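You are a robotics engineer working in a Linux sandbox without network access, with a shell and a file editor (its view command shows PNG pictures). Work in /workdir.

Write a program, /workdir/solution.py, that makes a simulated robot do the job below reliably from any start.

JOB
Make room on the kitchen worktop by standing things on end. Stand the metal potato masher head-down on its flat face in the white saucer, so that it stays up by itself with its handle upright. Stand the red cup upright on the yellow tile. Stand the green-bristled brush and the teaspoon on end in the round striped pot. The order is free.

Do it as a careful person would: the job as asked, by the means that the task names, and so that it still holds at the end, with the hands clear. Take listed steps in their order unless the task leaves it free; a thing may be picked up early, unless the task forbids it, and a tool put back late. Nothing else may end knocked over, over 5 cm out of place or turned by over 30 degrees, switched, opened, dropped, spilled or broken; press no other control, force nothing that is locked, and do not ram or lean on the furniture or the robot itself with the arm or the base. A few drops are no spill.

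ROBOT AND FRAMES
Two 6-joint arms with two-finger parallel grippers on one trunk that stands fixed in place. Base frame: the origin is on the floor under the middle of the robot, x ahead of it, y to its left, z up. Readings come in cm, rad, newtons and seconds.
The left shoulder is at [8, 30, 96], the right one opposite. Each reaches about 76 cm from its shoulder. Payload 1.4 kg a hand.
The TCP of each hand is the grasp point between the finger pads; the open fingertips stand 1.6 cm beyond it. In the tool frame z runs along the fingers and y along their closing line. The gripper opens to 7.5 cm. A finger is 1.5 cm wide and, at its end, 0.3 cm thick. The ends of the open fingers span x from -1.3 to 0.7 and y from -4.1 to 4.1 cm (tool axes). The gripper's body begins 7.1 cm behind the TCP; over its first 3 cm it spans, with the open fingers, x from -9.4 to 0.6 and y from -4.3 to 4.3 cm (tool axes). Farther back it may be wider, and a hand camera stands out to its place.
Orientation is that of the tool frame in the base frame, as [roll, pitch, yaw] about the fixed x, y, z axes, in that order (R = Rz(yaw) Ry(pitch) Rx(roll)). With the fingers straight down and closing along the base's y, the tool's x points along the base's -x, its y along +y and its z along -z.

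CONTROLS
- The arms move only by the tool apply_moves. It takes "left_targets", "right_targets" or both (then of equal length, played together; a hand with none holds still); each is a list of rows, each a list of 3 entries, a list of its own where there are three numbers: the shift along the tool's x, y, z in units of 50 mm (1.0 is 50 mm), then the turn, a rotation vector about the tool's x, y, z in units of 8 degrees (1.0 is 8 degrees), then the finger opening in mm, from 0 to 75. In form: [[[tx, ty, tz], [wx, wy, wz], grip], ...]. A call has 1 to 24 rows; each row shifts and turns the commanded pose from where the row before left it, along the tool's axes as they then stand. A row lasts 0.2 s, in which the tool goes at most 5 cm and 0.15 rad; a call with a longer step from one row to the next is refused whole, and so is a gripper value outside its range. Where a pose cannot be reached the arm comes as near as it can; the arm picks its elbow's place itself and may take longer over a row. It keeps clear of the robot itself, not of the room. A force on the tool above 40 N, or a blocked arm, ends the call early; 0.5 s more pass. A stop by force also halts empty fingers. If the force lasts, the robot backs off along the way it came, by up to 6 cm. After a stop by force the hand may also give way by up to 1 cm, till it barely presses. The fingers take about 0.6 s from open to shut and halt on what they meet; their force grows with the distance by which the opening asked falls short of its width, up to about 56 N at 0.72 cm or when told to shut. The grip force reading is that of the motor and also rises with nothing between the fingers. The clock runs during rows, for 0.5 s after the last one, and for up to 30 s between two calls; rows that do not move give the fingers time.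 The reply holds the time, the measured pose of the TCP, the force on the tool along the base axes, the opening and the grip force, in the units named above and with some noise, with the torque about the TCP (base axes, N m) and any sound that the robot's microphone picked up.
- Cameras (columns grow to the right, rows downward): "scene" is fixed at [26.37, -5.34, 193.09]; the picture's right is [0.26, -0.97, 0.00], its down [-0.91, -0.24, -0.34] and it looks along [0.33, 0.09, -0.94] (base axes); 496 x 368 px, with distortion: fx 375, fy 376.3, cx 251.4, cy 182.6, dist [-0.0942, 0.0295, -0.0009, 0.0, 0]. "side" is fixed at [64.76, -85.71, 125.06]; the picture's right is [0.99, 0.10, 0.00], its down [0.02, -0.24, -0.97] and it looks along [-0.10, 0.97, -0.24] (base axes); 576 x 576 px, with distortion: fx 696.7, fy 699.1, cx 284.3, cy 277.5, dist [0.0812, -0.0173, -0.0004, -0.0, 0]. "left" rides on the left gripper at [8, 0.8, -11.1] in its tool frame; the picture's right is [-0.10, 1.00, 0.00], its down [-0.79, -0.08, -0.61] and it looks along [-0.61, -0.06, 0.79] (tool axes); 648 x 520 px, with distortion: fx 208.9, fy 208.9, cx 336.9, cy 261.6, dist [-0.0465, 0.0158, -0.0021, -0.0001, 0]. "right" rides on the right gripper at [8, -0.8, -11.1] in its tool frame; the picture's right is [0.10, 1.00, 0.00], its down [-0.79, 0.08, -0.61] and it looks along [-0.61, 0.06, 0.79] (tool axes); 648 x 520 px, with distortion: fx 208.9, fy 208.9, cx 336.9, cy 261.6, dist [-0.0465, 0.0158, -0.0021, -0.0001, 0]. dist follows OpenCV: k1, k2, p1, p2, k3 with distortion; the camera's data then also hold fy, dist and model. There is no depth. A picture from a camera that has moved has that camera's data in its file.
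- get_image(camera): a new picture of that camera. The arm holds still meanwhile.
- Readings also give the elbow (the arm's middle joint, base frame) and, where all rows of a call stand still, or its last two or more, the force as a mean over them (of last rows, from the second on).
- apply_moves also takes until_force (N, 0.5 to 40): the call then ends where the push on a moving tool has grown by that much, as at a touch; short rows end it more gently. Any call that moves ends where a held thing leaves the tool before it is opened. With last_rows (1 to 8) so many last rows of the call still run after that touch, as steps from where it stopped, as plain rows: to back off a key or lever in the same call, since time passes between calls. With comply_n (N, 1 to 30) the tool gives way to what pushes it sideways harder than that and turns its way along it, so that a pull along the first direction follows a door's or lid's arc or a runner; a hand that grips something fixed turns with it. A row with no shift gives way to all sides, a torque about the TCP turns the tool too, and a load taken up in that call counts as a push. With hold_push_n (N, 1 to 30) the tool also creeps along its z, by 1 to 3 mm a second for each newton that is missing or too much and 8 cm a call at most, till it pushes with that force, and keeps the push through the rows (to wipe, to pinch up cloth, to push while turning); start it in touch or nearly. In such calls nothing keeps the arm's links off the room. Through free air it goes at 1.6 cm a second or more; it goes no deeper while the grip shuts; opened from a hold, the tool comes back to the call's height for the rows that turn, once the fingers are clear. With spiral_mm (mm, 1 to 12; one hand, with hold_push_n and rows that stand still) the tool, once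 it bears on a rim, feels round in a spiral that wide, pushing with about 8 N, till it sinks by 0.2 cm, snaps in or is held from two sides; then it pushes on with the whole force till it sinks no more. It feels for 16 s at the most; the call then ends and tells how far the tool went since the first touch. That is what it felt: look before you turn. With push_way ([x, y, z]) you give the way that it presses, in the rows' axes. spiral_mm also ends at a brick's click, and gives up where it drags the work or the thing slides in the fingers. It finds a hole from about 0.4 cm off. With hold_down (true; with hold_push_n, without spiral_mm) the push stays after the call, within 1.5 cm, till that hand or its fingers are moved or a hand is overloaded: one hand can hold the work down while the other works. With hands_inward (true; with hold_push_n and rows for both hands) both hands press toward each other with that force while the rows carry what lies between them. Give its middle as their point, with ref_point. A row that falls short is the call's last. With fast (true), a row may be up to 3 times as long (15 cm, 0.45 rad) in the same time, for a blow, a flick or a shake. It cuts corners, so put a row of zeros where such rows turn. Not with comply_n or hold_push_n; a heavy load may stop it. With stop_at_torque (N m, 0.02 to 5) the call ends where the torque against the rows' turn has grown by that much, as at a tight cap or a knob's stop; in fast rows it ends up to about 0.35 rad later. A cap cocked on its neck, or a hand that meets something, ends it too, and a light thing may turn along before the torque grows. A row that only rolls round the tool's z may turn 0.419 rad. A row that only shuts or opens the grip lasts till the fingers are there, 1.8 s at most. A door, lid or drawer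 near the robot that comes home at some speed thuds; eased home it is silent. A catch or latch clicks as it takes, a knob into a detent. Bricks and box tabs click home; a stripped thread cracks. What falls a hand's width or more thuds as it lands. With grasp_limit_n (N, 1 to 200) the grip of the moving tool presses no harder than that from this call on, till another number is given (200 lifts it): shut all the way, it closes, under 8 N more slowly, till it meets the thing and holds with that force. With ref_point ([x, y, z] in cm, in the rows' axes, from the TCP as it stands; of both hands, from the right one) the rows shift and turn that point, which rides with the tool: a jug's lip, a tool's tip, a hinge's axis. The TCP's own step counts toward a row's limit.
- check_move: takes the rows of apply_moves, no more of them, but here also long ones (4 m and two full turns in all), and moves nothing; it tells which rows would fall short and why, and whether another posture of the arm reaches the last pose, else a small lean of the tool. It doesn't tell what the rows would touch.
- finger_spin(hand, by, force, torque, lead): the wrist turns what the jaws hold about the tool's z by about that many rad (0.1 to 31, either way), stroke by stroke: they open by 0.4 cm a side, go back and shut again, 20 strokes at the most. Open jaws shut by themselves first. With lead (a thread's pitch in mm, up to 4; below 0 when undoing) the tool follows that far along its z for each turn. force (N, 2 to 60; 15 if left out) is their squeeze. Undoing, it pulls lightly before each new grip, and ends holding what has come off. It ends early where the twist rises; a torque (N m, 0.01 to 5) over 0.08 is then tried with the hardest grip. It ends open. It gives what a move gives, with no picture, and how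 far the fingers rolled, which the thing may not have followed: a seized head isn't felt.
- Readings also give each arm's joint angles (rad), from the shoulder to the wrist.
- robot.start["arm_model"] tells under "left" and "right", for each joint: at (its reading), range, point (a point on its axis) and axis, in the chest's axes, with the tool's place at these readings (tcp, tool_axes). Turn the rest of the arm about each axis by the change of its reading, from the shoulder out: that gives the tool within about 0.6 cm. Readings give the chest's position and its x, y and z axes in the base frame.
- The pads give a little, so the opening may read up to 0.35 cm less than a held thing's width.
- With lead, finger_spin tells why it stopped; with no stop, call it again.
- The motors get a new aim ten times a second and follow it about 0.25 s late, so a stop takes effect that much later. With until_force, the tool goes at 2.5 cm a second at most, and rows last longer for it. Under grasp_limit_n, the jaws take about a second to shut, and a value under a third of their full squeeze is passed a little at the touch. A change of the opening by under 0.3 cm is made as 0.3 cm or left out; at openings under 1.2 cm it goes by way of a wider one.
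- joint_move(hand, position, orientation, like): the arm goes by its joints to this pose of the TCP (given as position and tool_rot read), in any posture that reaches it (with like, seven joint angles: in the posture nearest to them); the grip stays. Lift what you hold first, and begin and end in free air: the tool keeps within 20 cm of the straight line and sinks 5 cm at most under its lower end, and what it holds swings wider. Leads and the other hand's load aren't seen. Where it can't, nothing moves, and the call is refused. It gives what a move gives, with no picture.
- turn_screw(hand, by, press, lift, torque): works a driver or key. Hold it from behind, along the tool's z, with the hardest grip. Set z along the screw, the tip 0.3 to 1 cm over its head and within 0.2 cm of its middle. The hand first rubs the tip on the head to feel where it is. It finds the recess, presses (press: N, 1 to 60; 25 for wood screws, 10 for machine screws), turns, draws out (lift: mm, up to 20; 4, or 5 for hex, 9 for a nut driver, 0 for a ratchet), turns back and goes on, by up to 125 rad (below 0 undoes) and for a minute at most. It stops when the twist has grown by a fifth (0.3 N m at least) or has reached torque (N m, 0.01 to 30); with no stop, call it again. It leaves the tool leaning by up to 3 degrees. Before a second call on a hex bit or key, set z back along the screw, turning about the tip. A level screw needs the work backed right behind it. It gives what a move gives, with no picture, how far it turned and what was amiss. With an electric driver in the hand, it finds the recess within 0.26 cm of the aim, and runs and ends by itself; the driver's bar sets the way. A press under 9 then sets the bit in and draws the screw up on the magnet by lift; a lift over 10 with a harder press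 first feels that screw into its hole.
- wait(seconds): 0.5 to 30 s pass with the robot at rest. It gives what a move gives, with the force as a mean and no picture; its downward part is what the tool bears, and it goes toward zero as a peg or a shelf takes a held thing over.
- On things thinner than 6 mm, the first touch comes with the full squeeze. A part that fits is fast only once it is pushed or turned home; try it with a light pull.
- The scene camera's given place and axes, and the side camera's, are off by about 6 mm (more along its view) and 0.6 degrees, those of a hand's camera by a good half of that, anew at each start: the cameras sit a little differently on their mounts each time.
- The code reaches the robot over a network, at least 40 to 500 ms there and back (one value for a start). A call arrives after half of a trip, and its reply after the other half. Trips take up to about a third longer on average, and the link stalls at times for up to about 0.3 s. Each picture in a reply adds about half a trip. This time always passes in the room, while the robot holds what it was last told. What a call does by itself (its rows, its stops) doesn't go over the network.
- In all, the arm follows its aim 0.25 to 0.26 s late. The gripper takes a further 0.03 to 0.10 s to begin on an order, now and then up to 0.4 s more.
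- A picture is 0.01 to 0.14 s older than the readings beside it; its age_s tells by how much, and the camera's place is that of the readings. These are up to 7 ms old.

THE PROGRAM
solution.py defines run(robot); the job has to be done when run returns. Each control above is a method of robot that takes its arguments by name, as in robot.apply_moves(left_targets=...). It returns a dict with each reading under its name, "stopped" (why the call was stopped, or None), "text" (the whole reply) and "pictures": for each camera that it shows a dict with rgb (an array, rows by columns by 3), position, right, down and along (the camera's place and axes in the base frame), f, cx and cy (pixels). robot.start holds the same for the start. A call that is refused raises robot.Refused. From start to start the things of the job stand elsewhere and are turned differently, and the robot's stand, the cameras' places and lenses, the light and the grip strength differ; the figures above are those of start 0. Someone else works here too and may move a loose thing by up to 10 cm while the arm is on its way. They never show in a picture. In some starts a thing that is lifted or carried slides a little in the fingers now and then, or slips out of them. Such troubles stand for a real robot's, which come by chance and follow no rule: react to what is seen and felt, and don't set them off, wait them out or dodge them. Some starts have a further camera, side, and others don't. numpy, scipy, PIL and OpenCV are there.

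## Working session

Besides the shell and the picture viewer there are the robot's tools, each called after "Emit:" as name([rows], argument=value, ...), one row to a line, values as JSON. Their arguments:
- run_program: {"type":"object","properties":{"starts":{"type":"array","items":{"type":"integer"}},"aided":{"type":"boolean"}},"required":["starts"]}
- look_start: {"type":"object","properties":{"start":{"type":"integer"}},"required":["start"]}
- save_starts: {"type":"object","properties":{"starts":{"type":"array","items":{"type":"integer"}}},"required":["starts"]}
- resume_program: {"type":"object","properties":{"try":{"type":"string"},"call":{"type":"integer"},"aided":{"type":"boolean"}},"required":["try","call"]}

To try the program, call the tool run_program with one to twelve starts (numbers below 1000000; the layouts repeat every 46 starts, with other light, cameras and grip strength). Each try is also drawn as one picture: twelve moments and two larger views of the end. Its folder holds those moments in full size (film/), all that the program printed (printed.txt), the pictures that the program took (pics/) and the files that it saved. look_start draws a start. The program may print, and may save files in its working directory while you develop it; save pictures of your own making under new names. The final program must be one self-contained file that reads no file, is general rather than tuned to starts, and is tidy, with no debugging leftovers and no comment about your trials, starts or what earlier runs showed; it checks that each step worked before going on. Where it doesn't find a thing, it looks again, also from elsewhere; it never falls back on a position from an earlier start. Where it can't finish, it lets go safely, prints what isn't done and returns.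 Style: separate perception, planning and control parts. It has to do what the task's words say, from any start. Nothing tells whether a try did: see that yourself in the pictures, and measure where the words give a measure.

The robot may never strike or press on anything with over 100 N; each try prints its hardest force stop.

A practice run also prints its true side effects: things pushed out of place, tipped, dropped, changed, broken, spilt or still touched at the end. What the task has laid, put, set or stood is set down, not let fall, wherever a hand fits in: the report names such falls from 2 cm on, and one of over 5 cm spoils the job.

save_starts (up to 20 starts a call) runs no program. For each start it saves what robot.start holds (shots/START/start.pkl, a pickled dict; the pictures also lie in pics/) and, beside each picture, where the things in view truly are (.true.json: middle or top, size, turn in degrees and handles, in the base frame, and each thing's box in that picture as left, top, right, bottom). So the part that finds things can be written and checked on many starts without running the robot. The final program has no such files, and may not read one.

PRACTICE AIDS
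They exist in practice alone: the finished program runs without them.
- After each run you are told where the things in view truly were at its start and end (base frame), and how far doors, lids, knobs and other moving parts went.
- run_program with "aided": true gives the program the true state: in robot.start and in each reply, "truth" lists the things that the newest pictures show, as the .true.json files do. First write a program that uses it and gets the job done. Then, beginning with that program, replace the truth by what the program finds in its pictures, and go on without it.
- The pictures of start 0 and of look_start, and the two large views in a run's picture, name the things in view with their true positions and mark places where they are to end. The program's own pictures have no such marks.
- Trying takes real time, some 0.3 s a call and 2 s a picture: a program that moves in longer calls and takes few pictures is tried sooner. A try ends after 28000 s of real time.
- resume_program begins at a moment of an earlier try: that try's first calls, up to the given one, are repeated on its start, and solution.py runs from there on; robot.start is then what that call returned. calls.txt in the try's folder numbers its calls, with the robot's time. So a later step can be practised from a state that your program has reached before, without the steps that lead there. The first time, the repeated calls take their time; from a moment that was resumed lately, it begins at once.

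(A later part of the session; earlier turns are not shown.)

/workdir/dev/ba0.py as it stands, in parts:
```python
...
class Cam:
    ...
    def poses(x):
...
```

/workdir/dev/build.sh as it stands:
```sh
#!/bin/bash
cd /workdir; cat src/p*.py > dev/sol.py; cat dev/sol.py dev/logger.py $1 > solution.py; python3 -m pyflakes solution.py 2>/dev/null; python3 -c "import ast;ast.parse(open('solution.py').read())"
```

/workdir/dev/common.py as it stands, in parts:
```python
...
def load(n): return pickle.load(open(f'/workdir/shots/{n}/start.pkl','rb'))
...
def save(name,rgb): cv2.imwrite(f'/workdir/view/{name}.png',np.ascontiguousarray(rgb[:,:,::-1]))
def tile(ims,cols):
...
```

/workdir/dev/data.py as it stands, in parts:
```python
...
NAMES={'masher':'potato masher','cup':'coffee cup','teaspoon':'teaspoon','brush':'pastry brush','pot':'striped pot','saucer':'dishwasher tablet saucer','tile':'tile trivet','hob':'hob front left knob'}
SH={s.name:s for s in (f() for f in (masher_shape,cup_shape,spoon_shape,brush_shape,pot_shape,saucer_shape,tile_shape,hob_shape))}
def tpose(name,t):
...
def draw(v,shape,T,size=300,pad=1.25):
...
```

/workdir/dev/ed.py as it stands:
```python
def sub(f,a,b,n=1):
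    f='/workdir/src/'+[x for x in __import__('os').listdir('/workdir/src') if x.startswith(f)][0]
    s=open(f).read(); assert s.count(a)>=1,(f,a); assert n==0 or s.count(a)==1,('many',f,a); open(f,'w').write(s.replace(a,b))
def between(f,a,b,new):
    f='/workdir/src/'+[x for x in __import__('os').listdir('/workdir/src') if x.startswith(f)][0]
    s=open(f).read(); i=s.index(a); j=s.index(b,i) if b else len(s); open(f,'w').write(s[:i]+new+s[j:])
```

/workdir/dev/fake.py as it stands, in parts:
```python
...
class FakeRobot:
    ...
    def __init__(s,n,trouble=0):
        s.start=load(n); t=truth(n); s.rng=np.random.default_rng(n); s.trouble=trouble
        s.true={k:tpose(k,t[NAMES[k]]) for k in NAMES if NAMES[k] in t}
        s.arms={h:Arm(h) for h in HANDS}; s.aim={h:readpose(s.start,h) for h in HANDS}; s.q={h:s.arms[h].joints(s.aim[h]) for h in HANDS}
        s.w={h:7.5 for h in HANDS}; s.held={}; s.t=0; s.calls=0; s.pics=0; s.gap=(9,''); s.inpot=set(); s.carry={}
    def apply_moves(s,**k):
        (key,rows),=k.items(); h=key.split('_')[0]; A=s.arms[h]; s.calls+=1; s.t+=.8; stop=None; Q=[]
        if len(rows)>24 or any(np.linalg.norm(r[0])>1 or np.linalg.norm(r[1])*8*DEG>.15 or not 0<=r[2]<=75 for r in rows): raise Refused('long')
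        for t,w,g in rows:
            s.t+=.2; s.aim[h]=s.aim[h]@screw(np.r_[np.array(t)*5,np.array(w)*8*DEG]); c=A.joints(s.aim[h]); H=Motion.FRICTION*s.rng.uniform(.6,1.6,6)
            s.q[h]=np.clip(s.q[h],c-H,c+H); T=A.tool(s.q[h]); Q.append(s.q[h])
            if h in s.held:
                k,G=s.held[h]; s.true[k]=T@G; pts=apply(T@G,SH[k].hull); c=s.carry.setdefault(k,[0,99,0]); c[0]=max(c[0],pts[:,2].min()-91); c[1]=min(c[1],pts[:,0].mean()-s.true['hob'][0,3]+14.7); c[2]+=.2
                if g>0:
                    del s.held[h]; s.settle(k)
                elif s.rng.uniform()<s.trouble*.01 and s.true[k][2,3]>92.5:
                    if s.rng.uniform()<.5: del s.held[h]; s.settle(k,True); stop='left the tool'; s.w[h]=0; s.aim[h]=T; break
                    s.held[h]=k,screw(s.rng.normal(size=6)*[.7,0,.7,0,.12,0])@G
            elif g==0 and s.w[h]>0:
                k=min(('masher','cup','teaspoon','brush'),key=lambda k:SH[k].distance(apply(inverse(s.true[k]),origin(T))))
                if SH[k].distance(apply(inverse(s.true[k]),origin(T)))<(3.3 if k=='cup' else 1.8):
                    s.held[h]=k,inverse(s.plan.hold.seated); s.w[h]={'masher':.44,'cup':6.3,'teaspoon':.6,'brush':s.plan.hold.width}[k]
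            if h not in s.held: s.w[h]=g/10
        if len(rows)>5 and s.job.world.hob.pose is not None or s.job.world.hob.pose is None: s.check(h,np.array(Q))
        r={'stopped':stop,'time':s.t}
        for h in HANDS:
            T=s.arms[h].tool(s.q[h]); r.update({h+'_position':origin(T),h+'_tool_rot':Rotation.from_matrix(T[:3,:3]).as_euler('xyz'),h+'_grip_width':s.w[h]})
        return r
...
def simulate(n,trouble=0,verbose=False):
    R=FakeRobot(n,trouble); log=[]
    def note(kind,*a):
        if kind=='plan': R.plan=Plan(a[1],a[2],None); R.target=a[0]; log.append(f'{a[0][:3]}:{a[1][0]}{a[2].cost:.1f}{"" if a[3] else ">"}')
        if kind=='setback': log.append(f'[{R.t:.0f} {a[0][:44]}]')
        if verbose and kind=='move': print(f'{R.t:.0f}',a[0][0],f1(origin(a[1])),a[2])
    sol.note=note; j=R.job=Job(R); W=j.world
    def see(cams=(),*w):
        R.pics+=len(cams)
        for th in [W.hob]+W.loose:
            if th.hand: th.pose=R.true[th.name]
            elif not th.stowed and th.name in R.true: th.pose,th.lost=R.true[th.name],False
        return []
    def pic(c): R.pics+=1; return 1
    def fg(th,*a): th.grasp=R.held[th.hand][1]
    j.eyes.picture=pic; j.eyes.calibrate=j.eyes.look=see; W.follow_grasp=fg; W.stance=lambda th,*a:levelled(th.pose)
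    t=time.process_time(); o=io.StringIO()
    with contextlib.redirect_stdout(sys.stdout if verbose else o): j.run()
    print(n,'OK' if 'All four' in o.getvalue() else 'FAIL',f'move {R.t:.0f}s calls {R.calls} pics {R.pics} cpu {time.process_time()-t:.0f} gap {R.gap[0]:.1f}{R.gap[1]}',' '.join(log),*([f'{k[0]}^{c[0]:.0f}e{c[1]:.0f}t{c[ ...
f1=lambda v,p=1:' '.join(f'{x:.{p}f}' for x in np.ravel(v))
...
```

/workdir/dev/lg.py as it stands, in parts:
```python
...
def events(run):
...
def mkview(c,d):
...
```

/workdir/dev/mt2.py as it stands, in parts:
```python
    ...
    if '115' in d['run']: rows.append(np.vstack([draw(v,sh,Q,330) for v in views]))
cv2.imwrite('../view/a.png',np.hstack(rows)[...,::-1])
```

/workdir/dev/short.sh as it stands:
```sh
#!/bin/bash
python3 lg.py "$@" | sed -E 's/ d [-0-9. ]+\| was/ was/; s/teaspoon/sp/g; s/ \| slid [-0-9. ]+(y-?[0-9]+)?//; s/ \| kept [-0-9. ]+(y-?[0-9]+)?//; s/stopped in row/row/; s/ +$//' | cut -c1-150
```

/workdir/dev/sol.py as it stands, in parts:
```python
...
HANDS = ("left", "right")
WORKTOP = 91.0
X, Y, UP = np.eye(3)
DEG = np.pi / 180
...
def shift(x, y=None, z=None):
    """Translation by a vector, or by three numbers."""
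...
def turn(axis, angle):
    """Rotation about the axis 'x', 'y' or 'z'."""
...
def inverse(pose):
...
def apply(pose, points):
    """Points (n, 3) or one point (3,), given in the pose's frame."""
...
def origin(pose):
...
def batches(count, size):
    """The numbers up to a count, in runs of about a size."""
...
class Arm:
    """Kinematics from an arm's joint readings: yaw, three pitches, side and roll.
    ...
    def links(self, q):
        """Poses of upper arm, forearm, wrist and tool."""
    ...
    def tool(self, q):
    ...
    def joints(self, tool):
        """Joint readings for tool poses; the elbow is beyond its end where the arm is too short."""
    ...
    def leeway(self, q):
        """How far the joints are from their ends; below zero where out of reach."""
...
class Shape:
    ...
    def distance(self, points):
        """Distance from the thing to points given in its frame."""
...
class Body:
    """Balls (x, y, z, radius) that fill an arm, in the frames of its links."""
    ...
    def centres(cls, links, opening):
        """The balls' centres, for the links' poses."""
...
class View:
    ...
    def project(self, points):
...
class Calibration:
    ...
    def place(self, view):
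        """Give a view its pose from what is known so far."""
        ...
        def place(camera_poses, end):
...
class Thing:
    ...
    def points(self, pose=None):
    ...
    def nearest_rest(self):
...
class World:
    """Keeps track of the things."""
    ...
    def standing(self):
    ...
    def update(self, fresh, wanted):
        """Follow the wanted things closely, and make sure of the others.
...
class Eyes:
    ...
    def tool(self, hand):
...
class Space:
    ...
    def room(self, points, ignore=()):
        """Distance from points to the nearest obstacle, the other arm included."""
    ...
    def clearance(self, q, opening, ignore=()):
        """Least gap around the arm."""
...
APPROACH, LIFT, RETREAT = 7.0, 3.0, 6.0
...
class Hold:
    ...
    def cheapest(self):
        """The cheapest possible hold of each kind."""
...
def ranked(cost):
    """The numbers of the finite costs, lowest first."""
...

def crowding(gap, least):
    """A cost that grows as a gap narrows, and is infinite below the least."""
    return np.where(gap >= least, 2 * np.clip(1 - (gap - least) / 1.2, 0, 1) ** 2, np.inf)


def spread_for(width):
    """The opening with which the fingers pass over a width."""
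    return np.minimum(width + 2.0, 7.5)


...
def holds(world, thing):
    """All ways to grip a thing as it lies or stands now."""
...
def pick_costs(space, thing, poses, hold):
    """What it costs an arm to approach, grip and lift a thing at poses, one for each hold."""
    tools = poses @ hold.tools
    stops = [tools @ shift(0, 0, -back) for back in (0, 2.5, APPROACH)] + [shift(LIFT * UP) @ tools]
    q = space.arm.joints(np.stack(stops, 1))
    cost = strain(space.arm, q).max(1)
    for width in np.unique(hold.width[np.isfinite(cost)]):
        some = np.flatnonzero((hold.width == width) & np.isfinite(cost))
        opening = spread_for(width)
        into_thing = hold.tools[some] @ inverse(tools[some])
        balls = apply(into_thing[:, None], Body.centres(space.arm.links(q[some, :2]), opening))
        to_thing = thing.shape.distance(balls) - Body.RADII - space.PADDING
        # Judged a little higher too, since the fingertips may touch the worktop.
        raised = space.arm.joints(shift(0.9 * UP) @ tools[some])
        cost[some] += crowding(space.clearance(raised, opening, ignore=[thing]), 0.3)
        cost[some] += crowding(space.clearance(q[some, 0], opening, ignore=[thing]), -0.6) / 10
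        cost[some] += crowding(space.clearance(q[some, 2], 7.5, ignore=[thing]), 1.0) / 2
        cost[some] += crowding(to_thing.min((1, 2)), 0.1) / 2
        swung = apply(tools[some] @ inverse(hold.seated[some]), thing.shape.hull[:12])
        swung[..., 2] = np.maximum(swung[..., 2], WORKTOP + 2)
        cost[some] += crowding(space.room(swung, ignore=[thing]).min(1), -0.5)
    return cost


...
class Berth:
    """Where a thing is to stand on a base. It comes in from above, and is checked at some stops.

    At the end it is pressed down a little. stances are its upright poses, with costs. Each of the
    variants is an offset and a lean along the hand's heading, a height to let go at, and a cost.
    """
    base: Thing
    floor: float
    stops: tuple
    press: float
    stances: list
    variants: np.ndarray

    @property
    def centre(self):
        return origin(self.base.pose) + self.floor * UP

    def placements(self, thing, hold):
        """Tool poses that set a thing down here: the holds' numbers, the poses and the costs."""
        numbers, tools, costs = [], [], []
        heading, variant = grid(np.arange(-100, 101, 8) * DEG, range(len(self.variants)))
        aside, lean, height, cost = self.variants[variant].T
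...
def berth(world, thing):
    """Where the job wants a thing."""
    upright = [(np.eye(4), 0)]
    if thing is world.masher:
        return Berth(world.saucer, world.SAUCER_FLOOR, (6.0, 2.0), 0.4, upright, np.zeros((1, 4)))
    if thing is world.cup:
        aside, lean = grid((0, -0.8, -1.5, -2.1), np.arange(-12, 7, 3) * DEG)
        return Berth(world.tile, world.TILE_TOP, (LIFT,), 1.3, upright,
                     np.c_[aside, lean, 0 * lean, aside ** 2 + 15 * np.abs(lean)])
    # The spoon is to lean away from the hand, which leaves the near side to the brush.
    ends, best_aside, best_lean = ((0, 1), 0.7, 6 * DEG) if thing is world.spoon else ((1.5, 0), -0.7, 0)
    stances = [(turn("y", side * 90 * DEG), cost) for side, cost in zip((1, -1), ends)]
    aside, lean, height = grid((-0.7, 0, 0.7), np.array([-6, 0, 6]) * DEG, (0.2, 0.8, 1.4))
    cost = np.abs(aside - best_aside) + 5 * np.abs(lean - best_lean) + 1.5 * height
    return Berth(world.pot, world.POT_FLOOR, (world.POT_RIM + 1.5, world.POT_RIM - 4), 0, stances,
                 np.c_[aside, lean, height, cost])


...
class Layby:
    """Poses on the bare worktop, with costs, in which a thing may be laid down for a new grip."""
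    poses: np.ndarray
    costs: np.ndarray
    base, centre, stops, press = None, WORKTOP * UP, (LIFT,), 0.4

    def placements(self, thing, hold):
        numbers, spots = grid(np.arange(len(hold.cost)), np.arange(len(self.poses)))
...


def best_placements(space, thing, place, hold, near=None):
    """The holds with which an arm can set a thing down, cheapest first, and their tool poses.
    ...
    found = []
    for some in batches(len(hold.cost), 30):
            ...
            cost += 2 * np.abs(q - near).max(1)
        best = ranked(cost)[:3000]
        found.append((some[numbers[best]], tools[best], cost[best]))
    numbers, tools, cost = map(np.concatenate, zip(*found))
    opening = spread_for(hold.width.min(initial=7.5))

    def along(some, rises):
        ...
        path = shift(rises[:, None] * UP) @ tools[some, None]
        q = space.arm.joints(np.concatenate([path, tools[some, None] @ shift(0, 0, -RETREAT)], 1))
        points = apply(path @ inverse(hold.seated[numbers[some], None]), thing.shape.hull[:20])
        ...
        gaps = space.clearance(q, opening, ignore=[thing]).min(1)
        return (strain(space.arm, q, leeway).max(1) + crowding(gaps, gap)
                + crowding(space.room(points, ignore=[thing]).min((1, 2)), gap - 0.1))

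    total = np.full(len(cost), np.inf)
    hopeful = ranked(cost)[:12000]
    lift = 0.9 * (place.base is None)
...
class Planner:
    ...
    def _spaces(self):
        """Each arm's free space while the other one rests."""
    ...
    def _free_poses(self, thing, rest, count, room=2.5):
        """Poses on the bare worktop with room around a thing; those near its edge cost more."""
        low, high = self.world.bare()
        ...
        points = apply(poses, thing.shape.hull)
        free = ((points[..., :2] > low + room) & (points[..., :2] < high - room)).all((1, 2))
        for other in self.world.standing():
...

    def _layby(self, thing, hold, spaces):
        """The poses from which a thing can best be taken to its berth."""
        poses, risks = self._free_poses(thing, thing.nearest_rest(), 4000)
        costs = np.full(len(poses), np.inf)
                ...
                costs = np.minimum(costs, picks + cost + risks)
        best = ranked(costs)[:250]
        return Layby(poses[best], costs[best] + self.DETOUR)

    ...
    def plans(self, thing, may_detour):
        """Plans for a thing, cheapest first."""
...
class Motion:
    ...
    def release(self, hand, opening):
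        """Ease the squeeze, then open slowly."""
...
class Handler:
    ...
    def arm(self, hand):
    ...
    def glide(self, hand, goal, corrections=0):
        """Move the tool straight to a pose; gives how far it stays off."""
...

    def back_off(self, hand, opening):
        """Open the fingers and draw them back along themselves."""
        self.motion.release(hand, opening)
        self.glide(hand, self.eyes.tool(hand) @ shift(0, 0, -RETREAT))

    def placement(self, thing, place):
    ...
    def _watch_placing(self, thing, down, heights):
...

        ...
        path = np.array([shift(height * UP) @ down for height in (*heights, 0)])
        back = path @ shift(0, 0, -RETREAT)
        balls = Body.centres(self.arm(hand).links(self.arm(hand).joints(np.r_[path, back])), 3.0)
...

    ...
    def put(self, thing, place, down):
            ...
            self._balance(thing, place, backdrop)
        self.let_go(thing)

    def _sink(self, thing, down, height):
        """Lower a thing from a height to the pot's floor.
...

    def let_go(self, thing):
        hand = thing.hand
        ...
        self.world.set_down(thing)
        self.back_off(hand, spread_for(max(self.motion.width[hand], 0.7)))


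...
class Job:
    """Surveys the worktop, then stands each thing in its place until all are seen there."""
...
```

```bash
cd /workdir/dev; export OMP_NUM_THREADS=1 OPENBLAS_NUM_THREADS=1; bash short.sh 013_start195 mp 200 222; cat > sv.py <<'E'
"""sv.py run thing pic numbers: crops around the true pose"""
from lg import *
run,name=sys.argv[1:3]; want=[int(x) for x in sys.argv[3:]]; n=-1; T={}; ims=[]
for kind,cpu,a in events(run):
    if kind=='picture':
        n+=1
        for e in a[2] or []:
            if 'centre' in e: T[e['name']]=e
        if n in want:
            v=mkview(a[0],a[1]); e=T[NAMES[name]]; P=tpose(name,e); sh=SH[name]
            uv=v.project(apply(P,sh.hull)); lo,hi=uv.min(0),uv.max(0); s=330/max((hi-lo).max()*1.5,20); m=(lo+hi)/2
            im=cv2.warpAffine(v.rgb,np.array([[s,0,165-s*m[0]],[0,s,165-s*m[1]]],float),(330,330),flags=cv2.INTER_CUBIC)
            if a[0] in HANDS: im=np.ascontiguousarray(im[::-1,::-1])
            cv2.putText(im,f'{n} {a[0]} tilt {e.get("tilt",0)}',(4,16),0,.5,(0,255,255)); ims.append(np.vstack([im,draw(v,sh,P,330,1.5)]))
print(e); cv2.imwrite('../view/a.png',np.hstack(ims)[...,::-1])
E
python3 sv.py 013_start195 teaspoon 36 38 43 45 46
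```

```text
202 #103 r 39.5 5.5 108.5 lag -0.1 0.1 -0.2 -0.7 -0.0 -0.8 g75/7.45 F-5 -7 -6
204 #104 r 43.4 10.9 99.0 lag 0.2 0.4 -0.3 0.1 -0.2 0.1 g75/7.45 F-4 -4 -0
204 pic37 right
204 pic38 scene
207 #107 r 45.7 11.5 95.0 lag -0.1 -0.0 -0.9 -0.8 -0.8 -0.3 g38/3.75 F-2 -1 1
209 #108 r 45.6 11.4 95.0 lag -0.1 0.0 -0.3 -0.3 -0.3 -0.3 g38/3.75 F-1 -1 -0
209 pic39 right
211 #110 r 46.5 11.4 93.1 lag -0.0 0.1 -1.4 -0.9 -0.7 -0.5 g38/3.75 F2 4 4
212 #111 r 46.5 11.4 93.0 lag 0.1 0.1 -1.7 -0.6 -0.7 -0.5 g38/3.77 F-5 -6 2
214 #112 r 46.5 11.4 93.0 lag 0.2 0.2 -2.1 -0.4 -0.7 -0.5 g38/3.77 F-1 0 6
216 #113 r 47.3 12.0 93.5 lag -0.6 -0.4 -2.6 -2.9 -2.4 -1.2 g0/0.0 F-2 -2 3
216 GRIPPED sp w0.0 err 0.4 -0.8 0.8 y30
219 #114 r 47.4 12.6 93.1 lag -0.8 -1.0 -2.2 -3.7 -2.7 -1.0 g38/3.75 F2 4 5
221 #115 r 43.9 11.2 96.7 lag -0.2 0.1 1.1 1.0 0.7 0.6 g38/3.77 F-4 -7 -4
221 SETBACK ('the fingers did not close on the sp',)
{'name': 'kettle base', 'centre': [17.1, -80.6, 92.1], 'size': [17.9, 17.9, 2.3], 'yaw': 60.0, 'tilt': 0, 'foot_top_z': [91.0, 93.3]}
```

View /workdir/view/a.png

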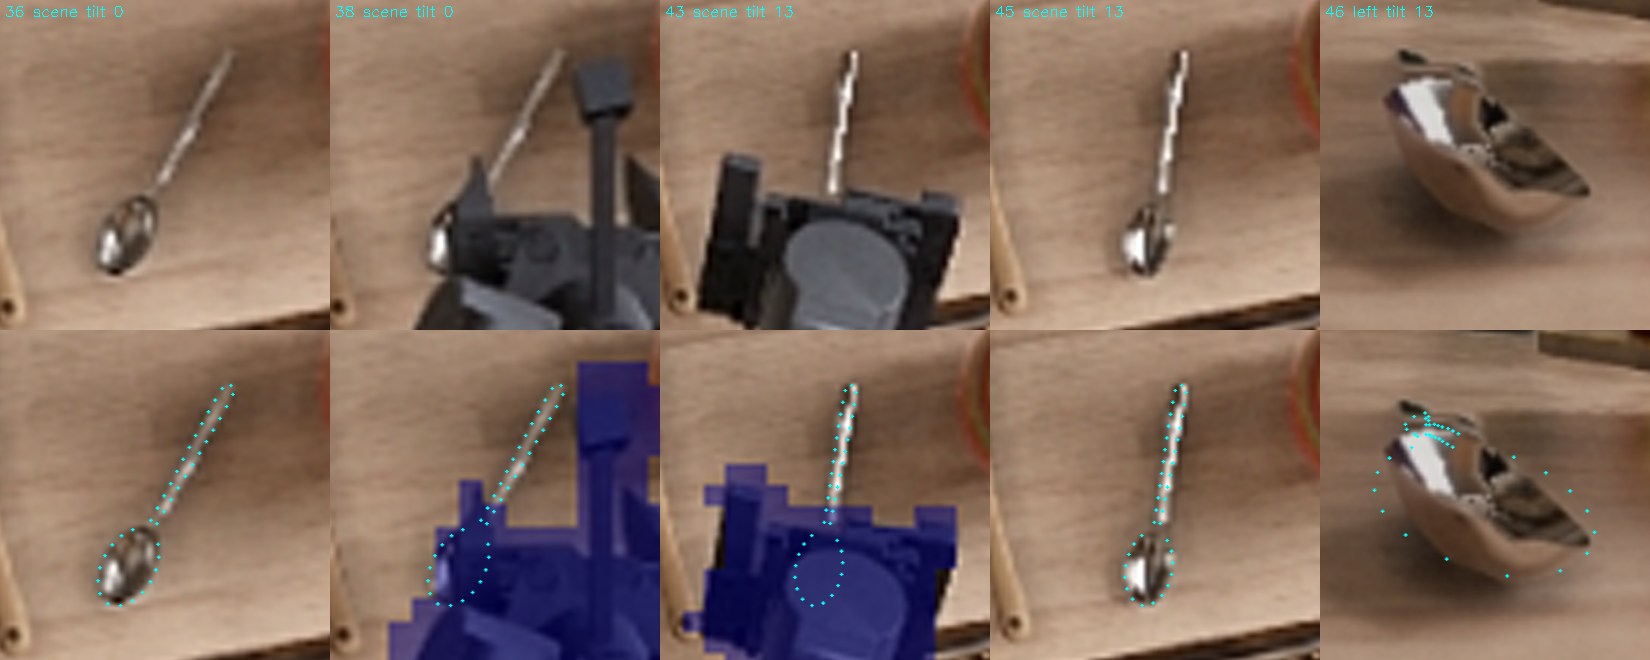

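```bash
cd /workdir/dev; export OMP_NUM_THREADS=1 OPENBLAS_NUM_THREADS=1; cat > ce.py <<'E'
from lg import *
E=[]
for run in sorted(os.listdir('../runs')):
    if run[:3]<'009' or run[:3]=='010': continue
    last=None
    for kind,cpu,a in events(run):
        if kind=='cal': last=a[0]
    E+= [last[:12],last[18:30]]
E=np.array(E); np.save('errs.npy',E); print(E.shape, f1(E[:,:9].std(0)/DEG), f1(np.abs(E[:,:9]).max(0)/DEG), f1(E[-4,:9]/DEG), f1(E[-3,:9]/DEG))
E
python3 ce.py
python3 - <<'E'
s=open('fake.py').read()
s=s.replace("s.inpot=set(); s.carry={}","""s.inpot=set(); s.carry={}
        var=int(os.environ.get('VAR',0)); s.real=s.arms; s.note=''
        if var:
            r=np.random.default_rng(1000*var+n); E=np.load('errs.npy'); s.real={h:Arm(h,E[r.integers(len(E))]) for h in HANDS}; s.rng=r
            k=['teaspoon','brush','teaspoon','brush','cup','masher',None][r.integers(7)]
            while k:
                a=r.uniform(0,7); d=r.uniform(4,10); P=shift(d*np.cos(a),d*np.sin(a),0)@s.true[k]@turn('z',r.normal()*.15); p=apply(P,SH[k].hull); lo,hi=np.array(World.BARE)+s.true['hob'][:2,3]
                if (p[:,:2]>lo+1).all() and (p[:,:2]<hi).all() and all(SH[o].distance(apply(inverse(Q),p)).min()>1.5 for o,Q in s.true.items() if o not in(k,'hob')): s.true[k]=P; s.note=f'{k[:3]}@{P[0,3]:.0f},{P[1,3]:.0f},{np.arctan2(P[1,0],P[0,0])/DEG:.0f}'; break""")
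s=s.replace("T=A.tool(s.q[h]); Q.append","T=s.real[h].tool(s.q[h]); Q.append").replace("s.w[h]=0; s.aim[h]=T; break","s.w[h]=0; s.aim[h]=A.tool(s.q[h]); break")
s=s.replace("j=R.job=Job(R); W=j.world","j=R.job=Job(R); W=j.world; j.eyes.calibration.arms=R.real; log.append(R.note)")
open('fake.py','w').write(s)
E
cat > mc.sh <<'E'
#!/bin/bash
# mc.sh v0 v1 [trouble]: varied fake runs
export OMP_NUM_THREADS=1 OPENBLAS_NUM_THREADS=1; : > mc.txt
for v in $(seq $1 $2); do export VAR=$v; (python3 fake.py "range(0,23)" $3 > a.txt 2>&1 & python3 fake.py "range(23,46)" $3 > b.txt 2>&1; wait); cat a.txt b.txt | sed "s/^/v$v /" >> mc.txt; done
echo "ok $(grep -c ' OK ' mc.txt) fail $(grep -c FAIL mc.txt) noway $(grep -c 'no way to' mc.txt) cost>=10 $(grep -c -E ':[lr][0-9][0-9]' mc.txt) cost>=7 $(grep -c -E ':[lr]([0-9][0-9]|[789])' mc.txt) crash $(grep -c Traceback mc.txt)"
E
time bash mc.sh 1 3; grep -E "FAIL|\[|:[lr][0-9][0-9]" mc.txt | sed -E 's/move .* gap [^ ]+//; s/ mas:l1\.[0-9]//; s/ cup:r[01]\.[0-9]//; s/\[[0-9]+ no way to take the ([a-z]{3})[a-z]*\]/NO\1/g' | cut -c1-170
```

```text
(48, 12) 0.3 0.3 0.3 2.1 1.2 2.9 0.1 0.1 0.1 0.8 0.7 0.6 4.9 3.3 6.2 0.3 0.3 0.4 0.3 0.4 0.5 3.1 1.2 -1.4 0.2 0.1 0.2 -0.6 0.7 -0.4 -0.7 -2.0 -0.9 0.2 -0.0 0.1
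ok 137 fail 1 noway 2 cost>=10 6 cost>=7 43 crash 0
v1 1 FAIL  mas@64,16,-13 mas:l0.2 NOcup NOcup NOcup NOcup NOcup tea:l8.8> tea:l2.7 bru:l5.0
v1 22 OK  tea@44,21,87 tea:l5.0 bru:l12.0> bru:l2.6
v2 4 OK  bru@63,14,-118 tea:l2.8 bru:l11.7> bru:l1.7
v2 11 OK  cup@56,-27,-151 NOtea NOtea tea:l10.9> tea:l3.9 bru:l3.7
v3 7 OK  bru@66,16,-81 tea:l9.2 bru:l13.4> bru:l2.6
v3 23 OK  bru@65,22,-89 tea:l4.2 bru:l14.1> bru:l2.3
v3 44 OK  mas@58,-8,5 mas:l2.9 cup:r11.5 tea:l3.9 bru:l7.3> bru:l2.6
real	6m2.563s
user	11m25.259s
sys	0m4.845s
```

```bash
cd /workdir/dev; export OMP_NUM_THREADS=1 OPENBLAS_NUM_THREADS=1; cat > pl.py <<'E'
"""planner probe: setup(n, errors, done) gives a job with the true world"""
from fake import *
E=np.load('errs.npy')
def setup(n,e,done=('masher',),move={}):
    R=FakeRobot(n); sol.note=lambda *a:0; j=R.job=Job(R); W=j.world
    j.eyes.calibration.arms={h:Arm(h,E[k]) for h,k in zip(HANDS,e)}
    R.true.update(move)
    for th in [W.hob]+W.loose: th.pose,th.lost=R.true[th.name],False
    if 'masher' in done: W.masher.pose=shift(0,0,.45)@W.saucer.pose
    if 'cup' in done: W.cup.pose=shift(0,0,1.2)@W.tile.pose
    if 'teaspoon' in done: W.spoon.stowed=True
    return j,W
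if __name__=='__main__':
  for n in (1,44):
    out=[]
    for k in range(0,48,2):
        j,W=setup(n,(k,k+1)); hold=holds(W,W.cup); s=''
        for sp in j.planner._spaces():
            b=best_placements(sp,W.cup,berth(W,W.cup),hold.cheapest())[0]; s+=f'{b.cost[0]:.0f}' if len(b.cost) else '-'; s+='/'
        p=j.planner.plans(W.cup,True); out.append(s+(f'{p[0].hold.cost:.0f}' if p else 'NO'))
    print(n,f1(origin(W.tile.pose)),' '.join(out))
  out=[]
  for k in range(0,48,2):
    j,W=setup(11,(k,k+1),('masher','cup')); hold=holds(W,W.spoon); s=''
    for sp in j.planner._spaces():
        c=(hold.cost+pick_costs(sp,W.spoon,W.spoon.pose,hold)); s+=f'{np.isfinite(c).sum()}:{c.min():.0f}/'
    p=j.planner.plans(W.spoon,True); out.append(s+(f'{p[0].hold.cost:.0f}' if p else 'NO'))
  print(' '.join(out))
E
python3 pl.py
```

```text
1 74.1 6.0 91.0 -/-/7 -/-/7 -/-/11 -/-/NO -/-/7 -/-/8 -/-/7 -/-/7 -/-/7 -/-/11 -/-/5 -/-/10 -/-/5 -/-/9 -/-/10 -/-/7 -/-/7 -/-/NO -/-/7 -/-/8 -/-/NO -/-/NO -/-/5 -/-/10
44 73.9 -7.6 91.0 -/-/5 -/-/7 -/-/12 -/-/7 -/-/NO -/-/5 -/-/5 -/-/8 -/-/NO -/-/12 -/-/8 -/-/8 -/-/8 -/-/5 -/-/8 -/-/5 -/-/7 -/-/NO -/-/5 -/-/7 -/-/NO -/-/12 -/-/8 -/-/8
1406:1/89:4/8 1439:1/70:5/9 1401:1/75:5/10 1390:1/99:4/9 1474:1/64:5/10 1449:1/87:5/8 1416:1/86:4/8 1434:1/67:5/9 1465:1/65:5/11 1410:1/76:5/10 1520:1/74:5/8 1442:1/77:5/9 1513:1/74:5/8 1464:1/104:4/8 1440:1/76:5/10 1406:1/89:4/8 1435:1/69:5/9 1365:1/77:5/15 1404:1/87:4/8 1429:1/68:5/9 1365:1/78:5/15 1404:1/76:5/10 1513:1/74:5/8 1439:1/76:5/10
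```

```bash
cd /workdir/dev; export OMP_NUM_THREADS=1 OPENBLAS_NUM_THREADS=1; cat > e.py <<'E'
from ed import *
sub('p7','''        best = ranked(cost)[:3000]
        found.append((some[numbers[best]], tools[best], cost[best]))
''','''        fit = np.isfinite(cost)
        found.append((some[numbers[fit]], tools[fit], cost[fit]))
''')
sub('p7','hopeful = ranked(cost)[:12000]','hopeful = ranked(cost)')
sub('p7','''        best = ranked(costs)[:250]
''','''        best = ranked(costs)[:1000]
''')
sub('p7','thing.nearest_rest(), 4000)','thing.nearest_rest(), 8000)')
E
python3 e.py; bash build.sh; sed -i 's/^if __name__.*/if __name__=="__main__":\n  import resource,atexit; atexit.register(lambda:print(time.process_time(),resource.getrusage(0).ru_maxrss>>10))/; s/range(0,48,2)/range(0,48,4) if n==44 else range(2,48,4)/' pl.py; python3 pl.py
```

```text
1 74.1 6.0 91.0 5/-/7 9/-/12 6/-/8 6/-/7 7/-/11 7/-/10 7/-/9 5/-/7 8/-/12 6/-/8 8/-/12 7/-/10
44 73.9 -7.6 91.0 -/3/5 -/-/12 -/-/NO -/4/5 -/-/NO -/7/8 -/7/8 -/7/8 -/7/7 -/4/5 -/-/NO -/7/8
1406:1/89:4/8 1401:1/75:5/17 1474:1/64:5/12 1416:1/86:4/8 1465:1/65:5/12 1520:1/74:5/8 1513:1/74:5/8 1440:1/76:5/9 1435:1/69:5/8 1404:1/87:4/8 1365:1/78:5/NO 1513:1/74:5/8
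223.468734067 452
```

```bash
cd /workdir/dev; export OMP_NUM_THREADS=1 OPENBLAS_NUM_THREADS=1; cat > p2.py <<'E'
from pl import *
for k in (8,16,40,0):
    j,W=setup(44,(k,k+1)); hold=holds(W,W.cup); sp=j.planner._spaces()[1]; print('err',f1(E[k+1][:6]/DEG))
    pick=replace(hold,cost=hold.cost+pick_costs(sp,W.cup,W.cup.pose,hold)).cheapest(); pick=pick[np.isclose(np.round(np.arctan2(pick.tools[:,1,1],pick.tools[:,0,1])/DEG)%45,0)]
    B=berth(W,W.cup); n,t,c=B.placements(W.cup,pick); q=sp.arm.joints(t); q2=sp.arm.joints(shift(0,0,3)@t); q3=sp.arm.joints(t@shift(0,0,-6)); lw=np.minimum.reduce([sp.arm.leeway(x) for x in(q,q2,q3)]); ok=np.flatnonzero(lw>-.1)
    g=sp.clearance(q[ok],7.5,ignore=[W.cup]); g=np.concatenate([(sp.room(Body.centres(sp.arm.links(q[ok[b]]),7.5),[W.cup])-Body.RADII-sp.PADDING) for b in batches(len(ok),2000)])
    sc=np.minimum(lw[ok]*10,g.min(1))
    for i in np.argsort(-sc)[:3]:
        o=ok[i]; print(f' lw {lw[o]:.2f} gap {g[i].min():.1f} ball {g[i].argmin()} q {f1(q[o],2)} tcp {f1(origin(t[o]))} z {f1(t[o][:3,2],2)} x {f1(t[o][:3,0],2)} cost {c[o]:.1f} hold {f1(origin(pick.tools[n[o]]))} {f1(pick.tools[n[o]][:3,2],2)}')
E
python3 p2.py
```

```text
err -0.2 -0.4 0.4 -4.9 -0.3 -3.4
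 lw 0.10 gap 0.5 ball 26 q 0.29 1.01 0.77 0.28 -0.05 0.04 tcp 70.8 -9.1 97.7 z 0.86 0.31 -0.39 x -0.37 -0.13 -0.92 cost 7.6 hold 0.2 -0.0 5.2 -0.82 0.00 -0.57
 lw 0.03 gap 0.5 ball 26 q 0.29 1.04 0.72 0.30 -0.05 0.04 tcp 71.0 -9.0 97.7 z 0.86 0.31 -0.39 x -0.37 -0.13 -0.92 cost 7.6 hold 0.1 -0.1 5.2 -0.58 0.58 -0.57
 lw 0.02 gap 0.5 ball 26 q 0.33 1.04 0.72 0.30 0.12 0.11 tcp 70.9 -8.6 97.7 z 0.90 0.19 -0.39 x -0.38 -0.08 -0.92 cost 7.6 hold 0.1 -0.1 5.2 -0.58 0.58 -0.57
err -0.2 0.4 -0.6 -4.3 0.0 -2.9
 lw 0.09 gap 0.5 ball 26 q 0.29 1.01 0.77 0.27 -0.06 0.03 tcp 70.8 -9.1 97.7 z 0.86 0.31 -0.39 x -0.37 -0.13 -0.92 cost 7.6 hold 0.2 -0.0 5.2 -0.82 0.00 -0.57
 lw 0.01 gap 0.5 ball 26 q 0.29 1.03 0.72 0.30 -0.06 0.03 tcp 71.0 -9.0 97.7 z 0.86 0.31 -0.39 x -0.37 -0.13 -0.92 cost 7.6 hold 0.1 -0.1 5.2 -0.58 0.58 -0.57
 lw 0.08 gap 0.1 ball 26 q 0.33 1.01 0.76 0.28 0.11 0.10 tcp 70.6 -8.7 97.7 z 0.90 0.19 -0.39 x -0.38 -0.08 -0.92 cost 7.6 hold 0.2 -0.0 5.2 -0.82 0.00 -0.57
err -0.2 0.6 -0.2 -3.6 0.4 -3.9
 lw 0.14 gap 0.5 ball 26 q 0.29 0.99 0.80 0.24 -0.07 0.04 tcp 71.0 -9.0 97.7 z 0.86 0.31 -0.39 x -0.37 -0.13 -0.92 cost 7.6 hold 0.1 -0.1 5.2 -0.58 0.58 -0.57
 lw 0.14 gap 0.5 ball 26 q 0.33 0.99 0.79 0.24 0.10 0.11 tcp 70.9 -8.6 97.7 z 0.90 0.19 -0.39 x -0.38 -0.08 -0.92 cost 7.6 hold 0.1 -0.1 5.2 -0.58 0.58 -0.57
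 lw 0.08 gap 0.5 ball 26 q 0.29 1.01 0.76 0.25 -0.07 0.04 tcp 71.3 -8.9 97.7 z 0.86 0.31 -0.39 x -0.37 -0.13 -0.92 cost 5.4 hold 0.2 -0.0 5.2 -0.82 0.00 -0.57
err -0.1 0.6 0.1 2.7 0.1 2.0
 lw 0.22 gap 1.7 ball 26 q 0.27 0.90 0.87 0.23 -0.19 -0.14 tcp 71.0 -9.6 97.7 z 0.78 0.41 -0.47 x -0.41 -0.22 -0.88 cost 7.6 hold 0.2 -0.0 5.2 -0.77 0.00 -0.64
 lw 0.17 gap 1.8 ball 26 q 0.27 0.92 0.84 0.25 -0.19 -0.14 tcp 71.3 -9.4 97.8 z 0.78 0.41 -0.47 x -0.41 -0.22 -0.88 cost 7.6 hold 0.1 -0.1 5.2 -0.54 0.54 -0.64
 lw 0.19 gap 1.3 ball 26 q 0.31 0.91 0.85 0.23 -0.03 -0.05 tcp 71.3 -8.9 97.7 z 0.83 0.30 -0.47 x -0.44 -0.16 -0.88 cost 5.4 hold 0.2 -0.0 5.2 -0.77 0.00 -0.64
```

```bash
cd /workdir/dev; export OMP_NUM_THREADS=1 OPENBLAS_NUM_THREADS=1; cat > p2.py <<'E'
from pl import *
for L,k,h in ((44,8,1),(44,16,1),(44,40,1),(1,6,0),(1,34,0)):
    j,W=setup(L,(k,k+1)); hold=holds(W,W.cup); sp=j.planner._spaces()[h]; print('err',f1(E[k+h][:6]/DEG))
    pick=replace(hold,cost=hold.cost+pick_costs(sp,W.cup,W.cup.pose,hold)).cheapest(); pick=pick[np.isclose(np.round(np.arctan2(pick.tools[:,1,1],pick.tools[:,0,1])/DEG)%45,0)]
    B=berth(W,W.cup); n,t,c=B.placements(W.cup,pick); q=sp.arm.joints(t); q2=sp.arm.joints(shift(0,0,3)@t); q3=sp.arm.joints(t@shift(0,0,-6)); lw=np.minimum.reduce([sp.arm.leeway(x) for x in(q,q2,q3)]); ok=np.flatnonzero(lw>0.02)
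    G=[np.concatenate([(sp.room(Body.centres(sp.arm.links(x[ok[b]]),7.5),[W.cup])-Body.RADII-sp.PADDING) for b in batches(len(ok),2000)]) for x in (q,q2,q3)]
    for sc in (np.minimum(G[0].min(1),G[1].min(1)),np.min(G,(0,2))):
        i=sc.argmax(); o=ok[i]; print(f' lw {lw[o]:.2f} gaps',[f'{g[i].min():.1f}@{g[i].argmin()}' for g in G],f'tcp {f1(origin(t[o]))} z {f1(t[o][:3,2],2)} cost {c[o]:.1f} pick {pick.cost[n[o]]:.1f}')
E
python3 p2.py
```

```text
err -0.2 -0.4 0.4 -4.9 -0.3 -3.4
 lw 0.03 gaps ['0.5@26', '1.0@26', '-2.9@26'] tcp 71.0 -9.0 97.7 z 0.86 0.31 -0.39 cost 7.6 pick 1.4
 lw 0.04 gaps ['-0.0@26', '2.4@0', '0.1@26'] tcp 71.5 -9.3 97.7 z 0.82 0.44 -0.36 cost 6.8 pick 1.2
err -0.2 0.4 -0.6 -4.3 0.0 -2.9
 lw 0.09 gaps ['0.5@26', '0.7@26', '-2.7@26'] tcp 70.8 -9.1 97.7 z 0.86 0.31 -0.39 cost 7.6 pick 2.0
 lw 0.02 gaps ['-0.0@26', '2.4@0', '0.1@26'] tcp 71.5 -9.3 97.7 z 0.82 0.44 -0.36 cost 6.8 pick 1.2
err -0.2 0.6 -0.2 -3.6 0.4 -3.9
 lw 0.03 gaps ['0.6@26', '1.2@26', '-2.7@26'] tcp 71.3 -9.0 97.6 z 0.86 0.31 -0.41 cost 6.0 pick 1.8
 lw 0.04 gaps ['0.5@26', '2.6@26', '0.1@26'] tcp 71.3 -9.4 97.7 z 0.81 0.43 -0.39 cost 7.6 pick 1.4
err -0.3 -0.1 -0.0 -2.0 -1.2 0.1
 lw 0.02 gaps ['0.0@26', '3.0@26', '1.4@26'] tcp 71.7 6.5 97.5 z 0.87 -0.32 -0.37 cost 5.2 pick 4.2
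 lw 0.02 gaps ['0.0@26', '3.0@26', '1.4@26'] tcp 71.7 6.5 97.5 z 0.87 -0.32 -0.37 cost 5.2 pick 4.2
err 0.8 0.3 0.1 -1.9 3.1 2.7
 lw 0.04 gaps ['0.1@26', '3.1@26', '1.4@26'] tcp 71.7 6.5 97.5 z 0.87 -0.32 -0.37 cost 5.2 pick 4.2
 lw 0.04 gaps ['0.1@26', '3.1@26', '1.4@26'] tcp 71.7 6.5 97.5 z 0.87 -0.32 -0.37 cost 5.2 pick 4.2
```

```bash
cd /workdir/dev; export OMP_NUM_THREADS=1 OPENBLAS_NUM_THREADS=1; cat > e.py <<'E'
from ed import *
between('p7','def crowding','def spread_for','''def crowding(gap, least, at_a_pinch=0.0):
    """A cost that grows as a gap narrows. Below the least it is high, a little further infinite."""
    cost = 2 * np.maximum(1 - (gap - least) / 1.2, 0) ** 2 + 6 * (gap < least)
    return np.where(gap >= least - at_a_pinch, cost, np.inf)


def withdrawn(tools, rise=0.0):
    """Where the open hand goes to get clear: back along its fingers, or partly upward."""
    return shift(rise * UP) @ tools @ shift(0, 0, rise - RETREAT)


''')
sub('p7','crowding(space.clearance(raised, opening, ignore=[thing]), 0.3)','crowding(space.clearance(raised, opening, ignore=[thing]), 0.3, 0.3)')
sub('p7','crowding(space.clearance(q[some, 2], 7.5, ignore=[thing]), 1.0) / 2','crowding(space.clearance(q[some, 2], 7.5, ignore=[thing]), 1.0, 0.6) / 2')
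sub('p7','tools[some, None] @ shift(0, 0, -RETREAT)], 1))','withdrawn(tools[some, None], place.rise)], 1))')
sub('p7','crowding(gaps, gap)\n','crowding(gaps, gap, 0.6)\n')
sub('p7','''    At the end it is pressed down a little. stances are its upright poses, with costs. Each of the
    variants is an offset and a lean along the hand's heading, a height to let go at, and a cost.
''','''    At the end it is pressed down a little, and the hand may rise as it leaves. stances are its
    upright poses, with costs. Each of the variants is an offset and a lean along the hand's
    heading, a height to let go at, and a cost.
''')
sub('p7','''    variants: np.ndarray
''','''    variants: np.ndarray
    rise: float = 0.0
''')
sub('p7','aside ** 2 + 15 * np.abs(lean)])','aside ** 2 + 15 * np.abs(lean)], 4.0)')
sub('p7','base, centre, stops, press = None, WORKTOP * UP, (LIFT,), 0.4','base, centre, stops, press, rise = None, WORKTOP * UP, (LIFT,), 0.4, 0.0')
between('p7','        free = ((points[..., :2]','    def _layby','''        inside = np.minimum(points[..., :2] - low, high - points[..., :2]).min(1)
        gaps = [other.shape.distance(apply(inverse(other.pose), points)).min(1)
                for other in self.world.standing() if other is not thing]
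        costs = crowding(np.min(gaps, 0), room - 1.3) + np.clip(1 - (inside[:, 0] - room) / 4, 0, 1)
        free = (inside.min(1) > room) & np.isfinite(costs)
        return poses[free], costs[free]

''')
sub('p7','those near its edge cost more.','tight ones cost more.')
sub('p8','''    def back_off(self, hand, opening):
        """Open the fingers and draw them back along themselves."""
        self.motion.release(hand, opening)
        self.glide(hand, self.eyes.tool(hand) @ shift(0, 0, -RETREAT))
''','''    def back_off(self, hand, opening, rise=0.0):
        self.motion.release(hand, opening)
        self.glide(hand, withdrawn(self.eyes.tool(hand), rise))
''')
sub('p8','back = path @ shift(0, 0, -RETREAT)','back = withdrawn(path)')
sub('p8','''        self.let_go(thing)

''','''        self.let_go(thing, place.rise)

''')
sub('p8','def let_go(self, thing):','def let_go(self, thing, rise=0.0):')
sub('p8','spread_for(max(self.motion.width[hand], 0.7)))','spread_for(max(self.motion.width[hand], 0.7)), rise)')
E
python3 e.py; bash build.sh; python3 pl.py
```

```text
1 74.1 6.0 91.0 5/-/7 9/-/12 6/-/8 6/-/7 7/-/11 7/-/10 7/-/9 5/-/7 8/-/12 6/-/8 8/-/12 7/-/10
44 73.9 -7.6 91.0 -/3/5 -/7/8 -/11/15 -/3/5 -/11/15 -/6/7 -/6/7 -/6/7 -/5/6 -/3/5 -/9/11 -/6/7
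1512:1/105:4/8 1505:1/88:5/17 1581:1/77:5/11 1523:1/101:4/8 1572:1/78:5/11 1634:1/87:5/8 1625:1/87:5/8 1545:1/89:5/9 1541:1/82:5/8 1510:1/102:4/8 1464:1/91:5/22 1625:1/87:5/8
219.537700227 450
```

```bash
cd /workdir/dev; export OMP_NUM_THREADS=1 OPENBLAS_NUM_THREADS=1; bash short.sh 013_start195 mp 250 289 | cut -c1-60; python3 sv.py 013_start195 teaspoon 48 50 52 >/dev/null
```

```text
251 #125 l 40.6 14.4 97.1 lag -0.1 0.1 -0.6 -0.1 0.4 0.1 g75
251 pic42 left
251 pic43 scene
254 #128 l 43.5 13.3 93.8 lag 0.3 0.1 0.1 0.1 -0.4 -0.0 g25/
254 pic44 left
256 #130 l 43.5 13.3 93.8 lag 0.3 0.0 0.1 0.2 -0.4 0.1 g25/2
259 #131 l 39.6 15.0 98.1 lag -0.3 0.0 0.1 -0.0 0.1 -0.0 g25
259 SETBACK ('the sp is not where it was',)
262 #132 l 29.7 47.3 113.9 lag -0.2 0.0 0.4 0.1 -0.3 0.1 g75
262 pic45 scene
265 #134 l 42.2 18.0 98.3 lag -0.3 0.0 -0.5 -0.0 0.3 -0.0 g7
265 pic46 left
269 #136 l 29.4 47.6 114.0 lag -0.3 -0.0 0.2 -0.1 -0.2 0.2 g
269 pic47 scene
274 #138 l 31.0 28.8 98.1 lag -0.1 -0.0 0.1 0.3 0.5 -0.1 g75
274 pic48 left
278 #140 l 29.4 47.2 114.4 lag -0.1 -0.0 0.2 -0.3 -0.4 0.4 g
278 pic49 scene
283 #142 r 55.3 -15.4 103.2 lag 0.0 0.5 -0.1 -0.5 -0.4 -0.5 
283 pic50 right
288 #144 r 29.6 -47.5 113.9 lag -0.3 0.2 -0.2 0.5 0.6 0.2 g7
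288 pic51 scene
288 SETBACK ('no way to take the sp',)
288 pic52 scene
288 SETBACK ('no way to take the sp',)
288 pic53 scene
288 PLAN brush left cost 6.2 berth tcp 2.0 0.0 1.7 z 0.19 -0
```

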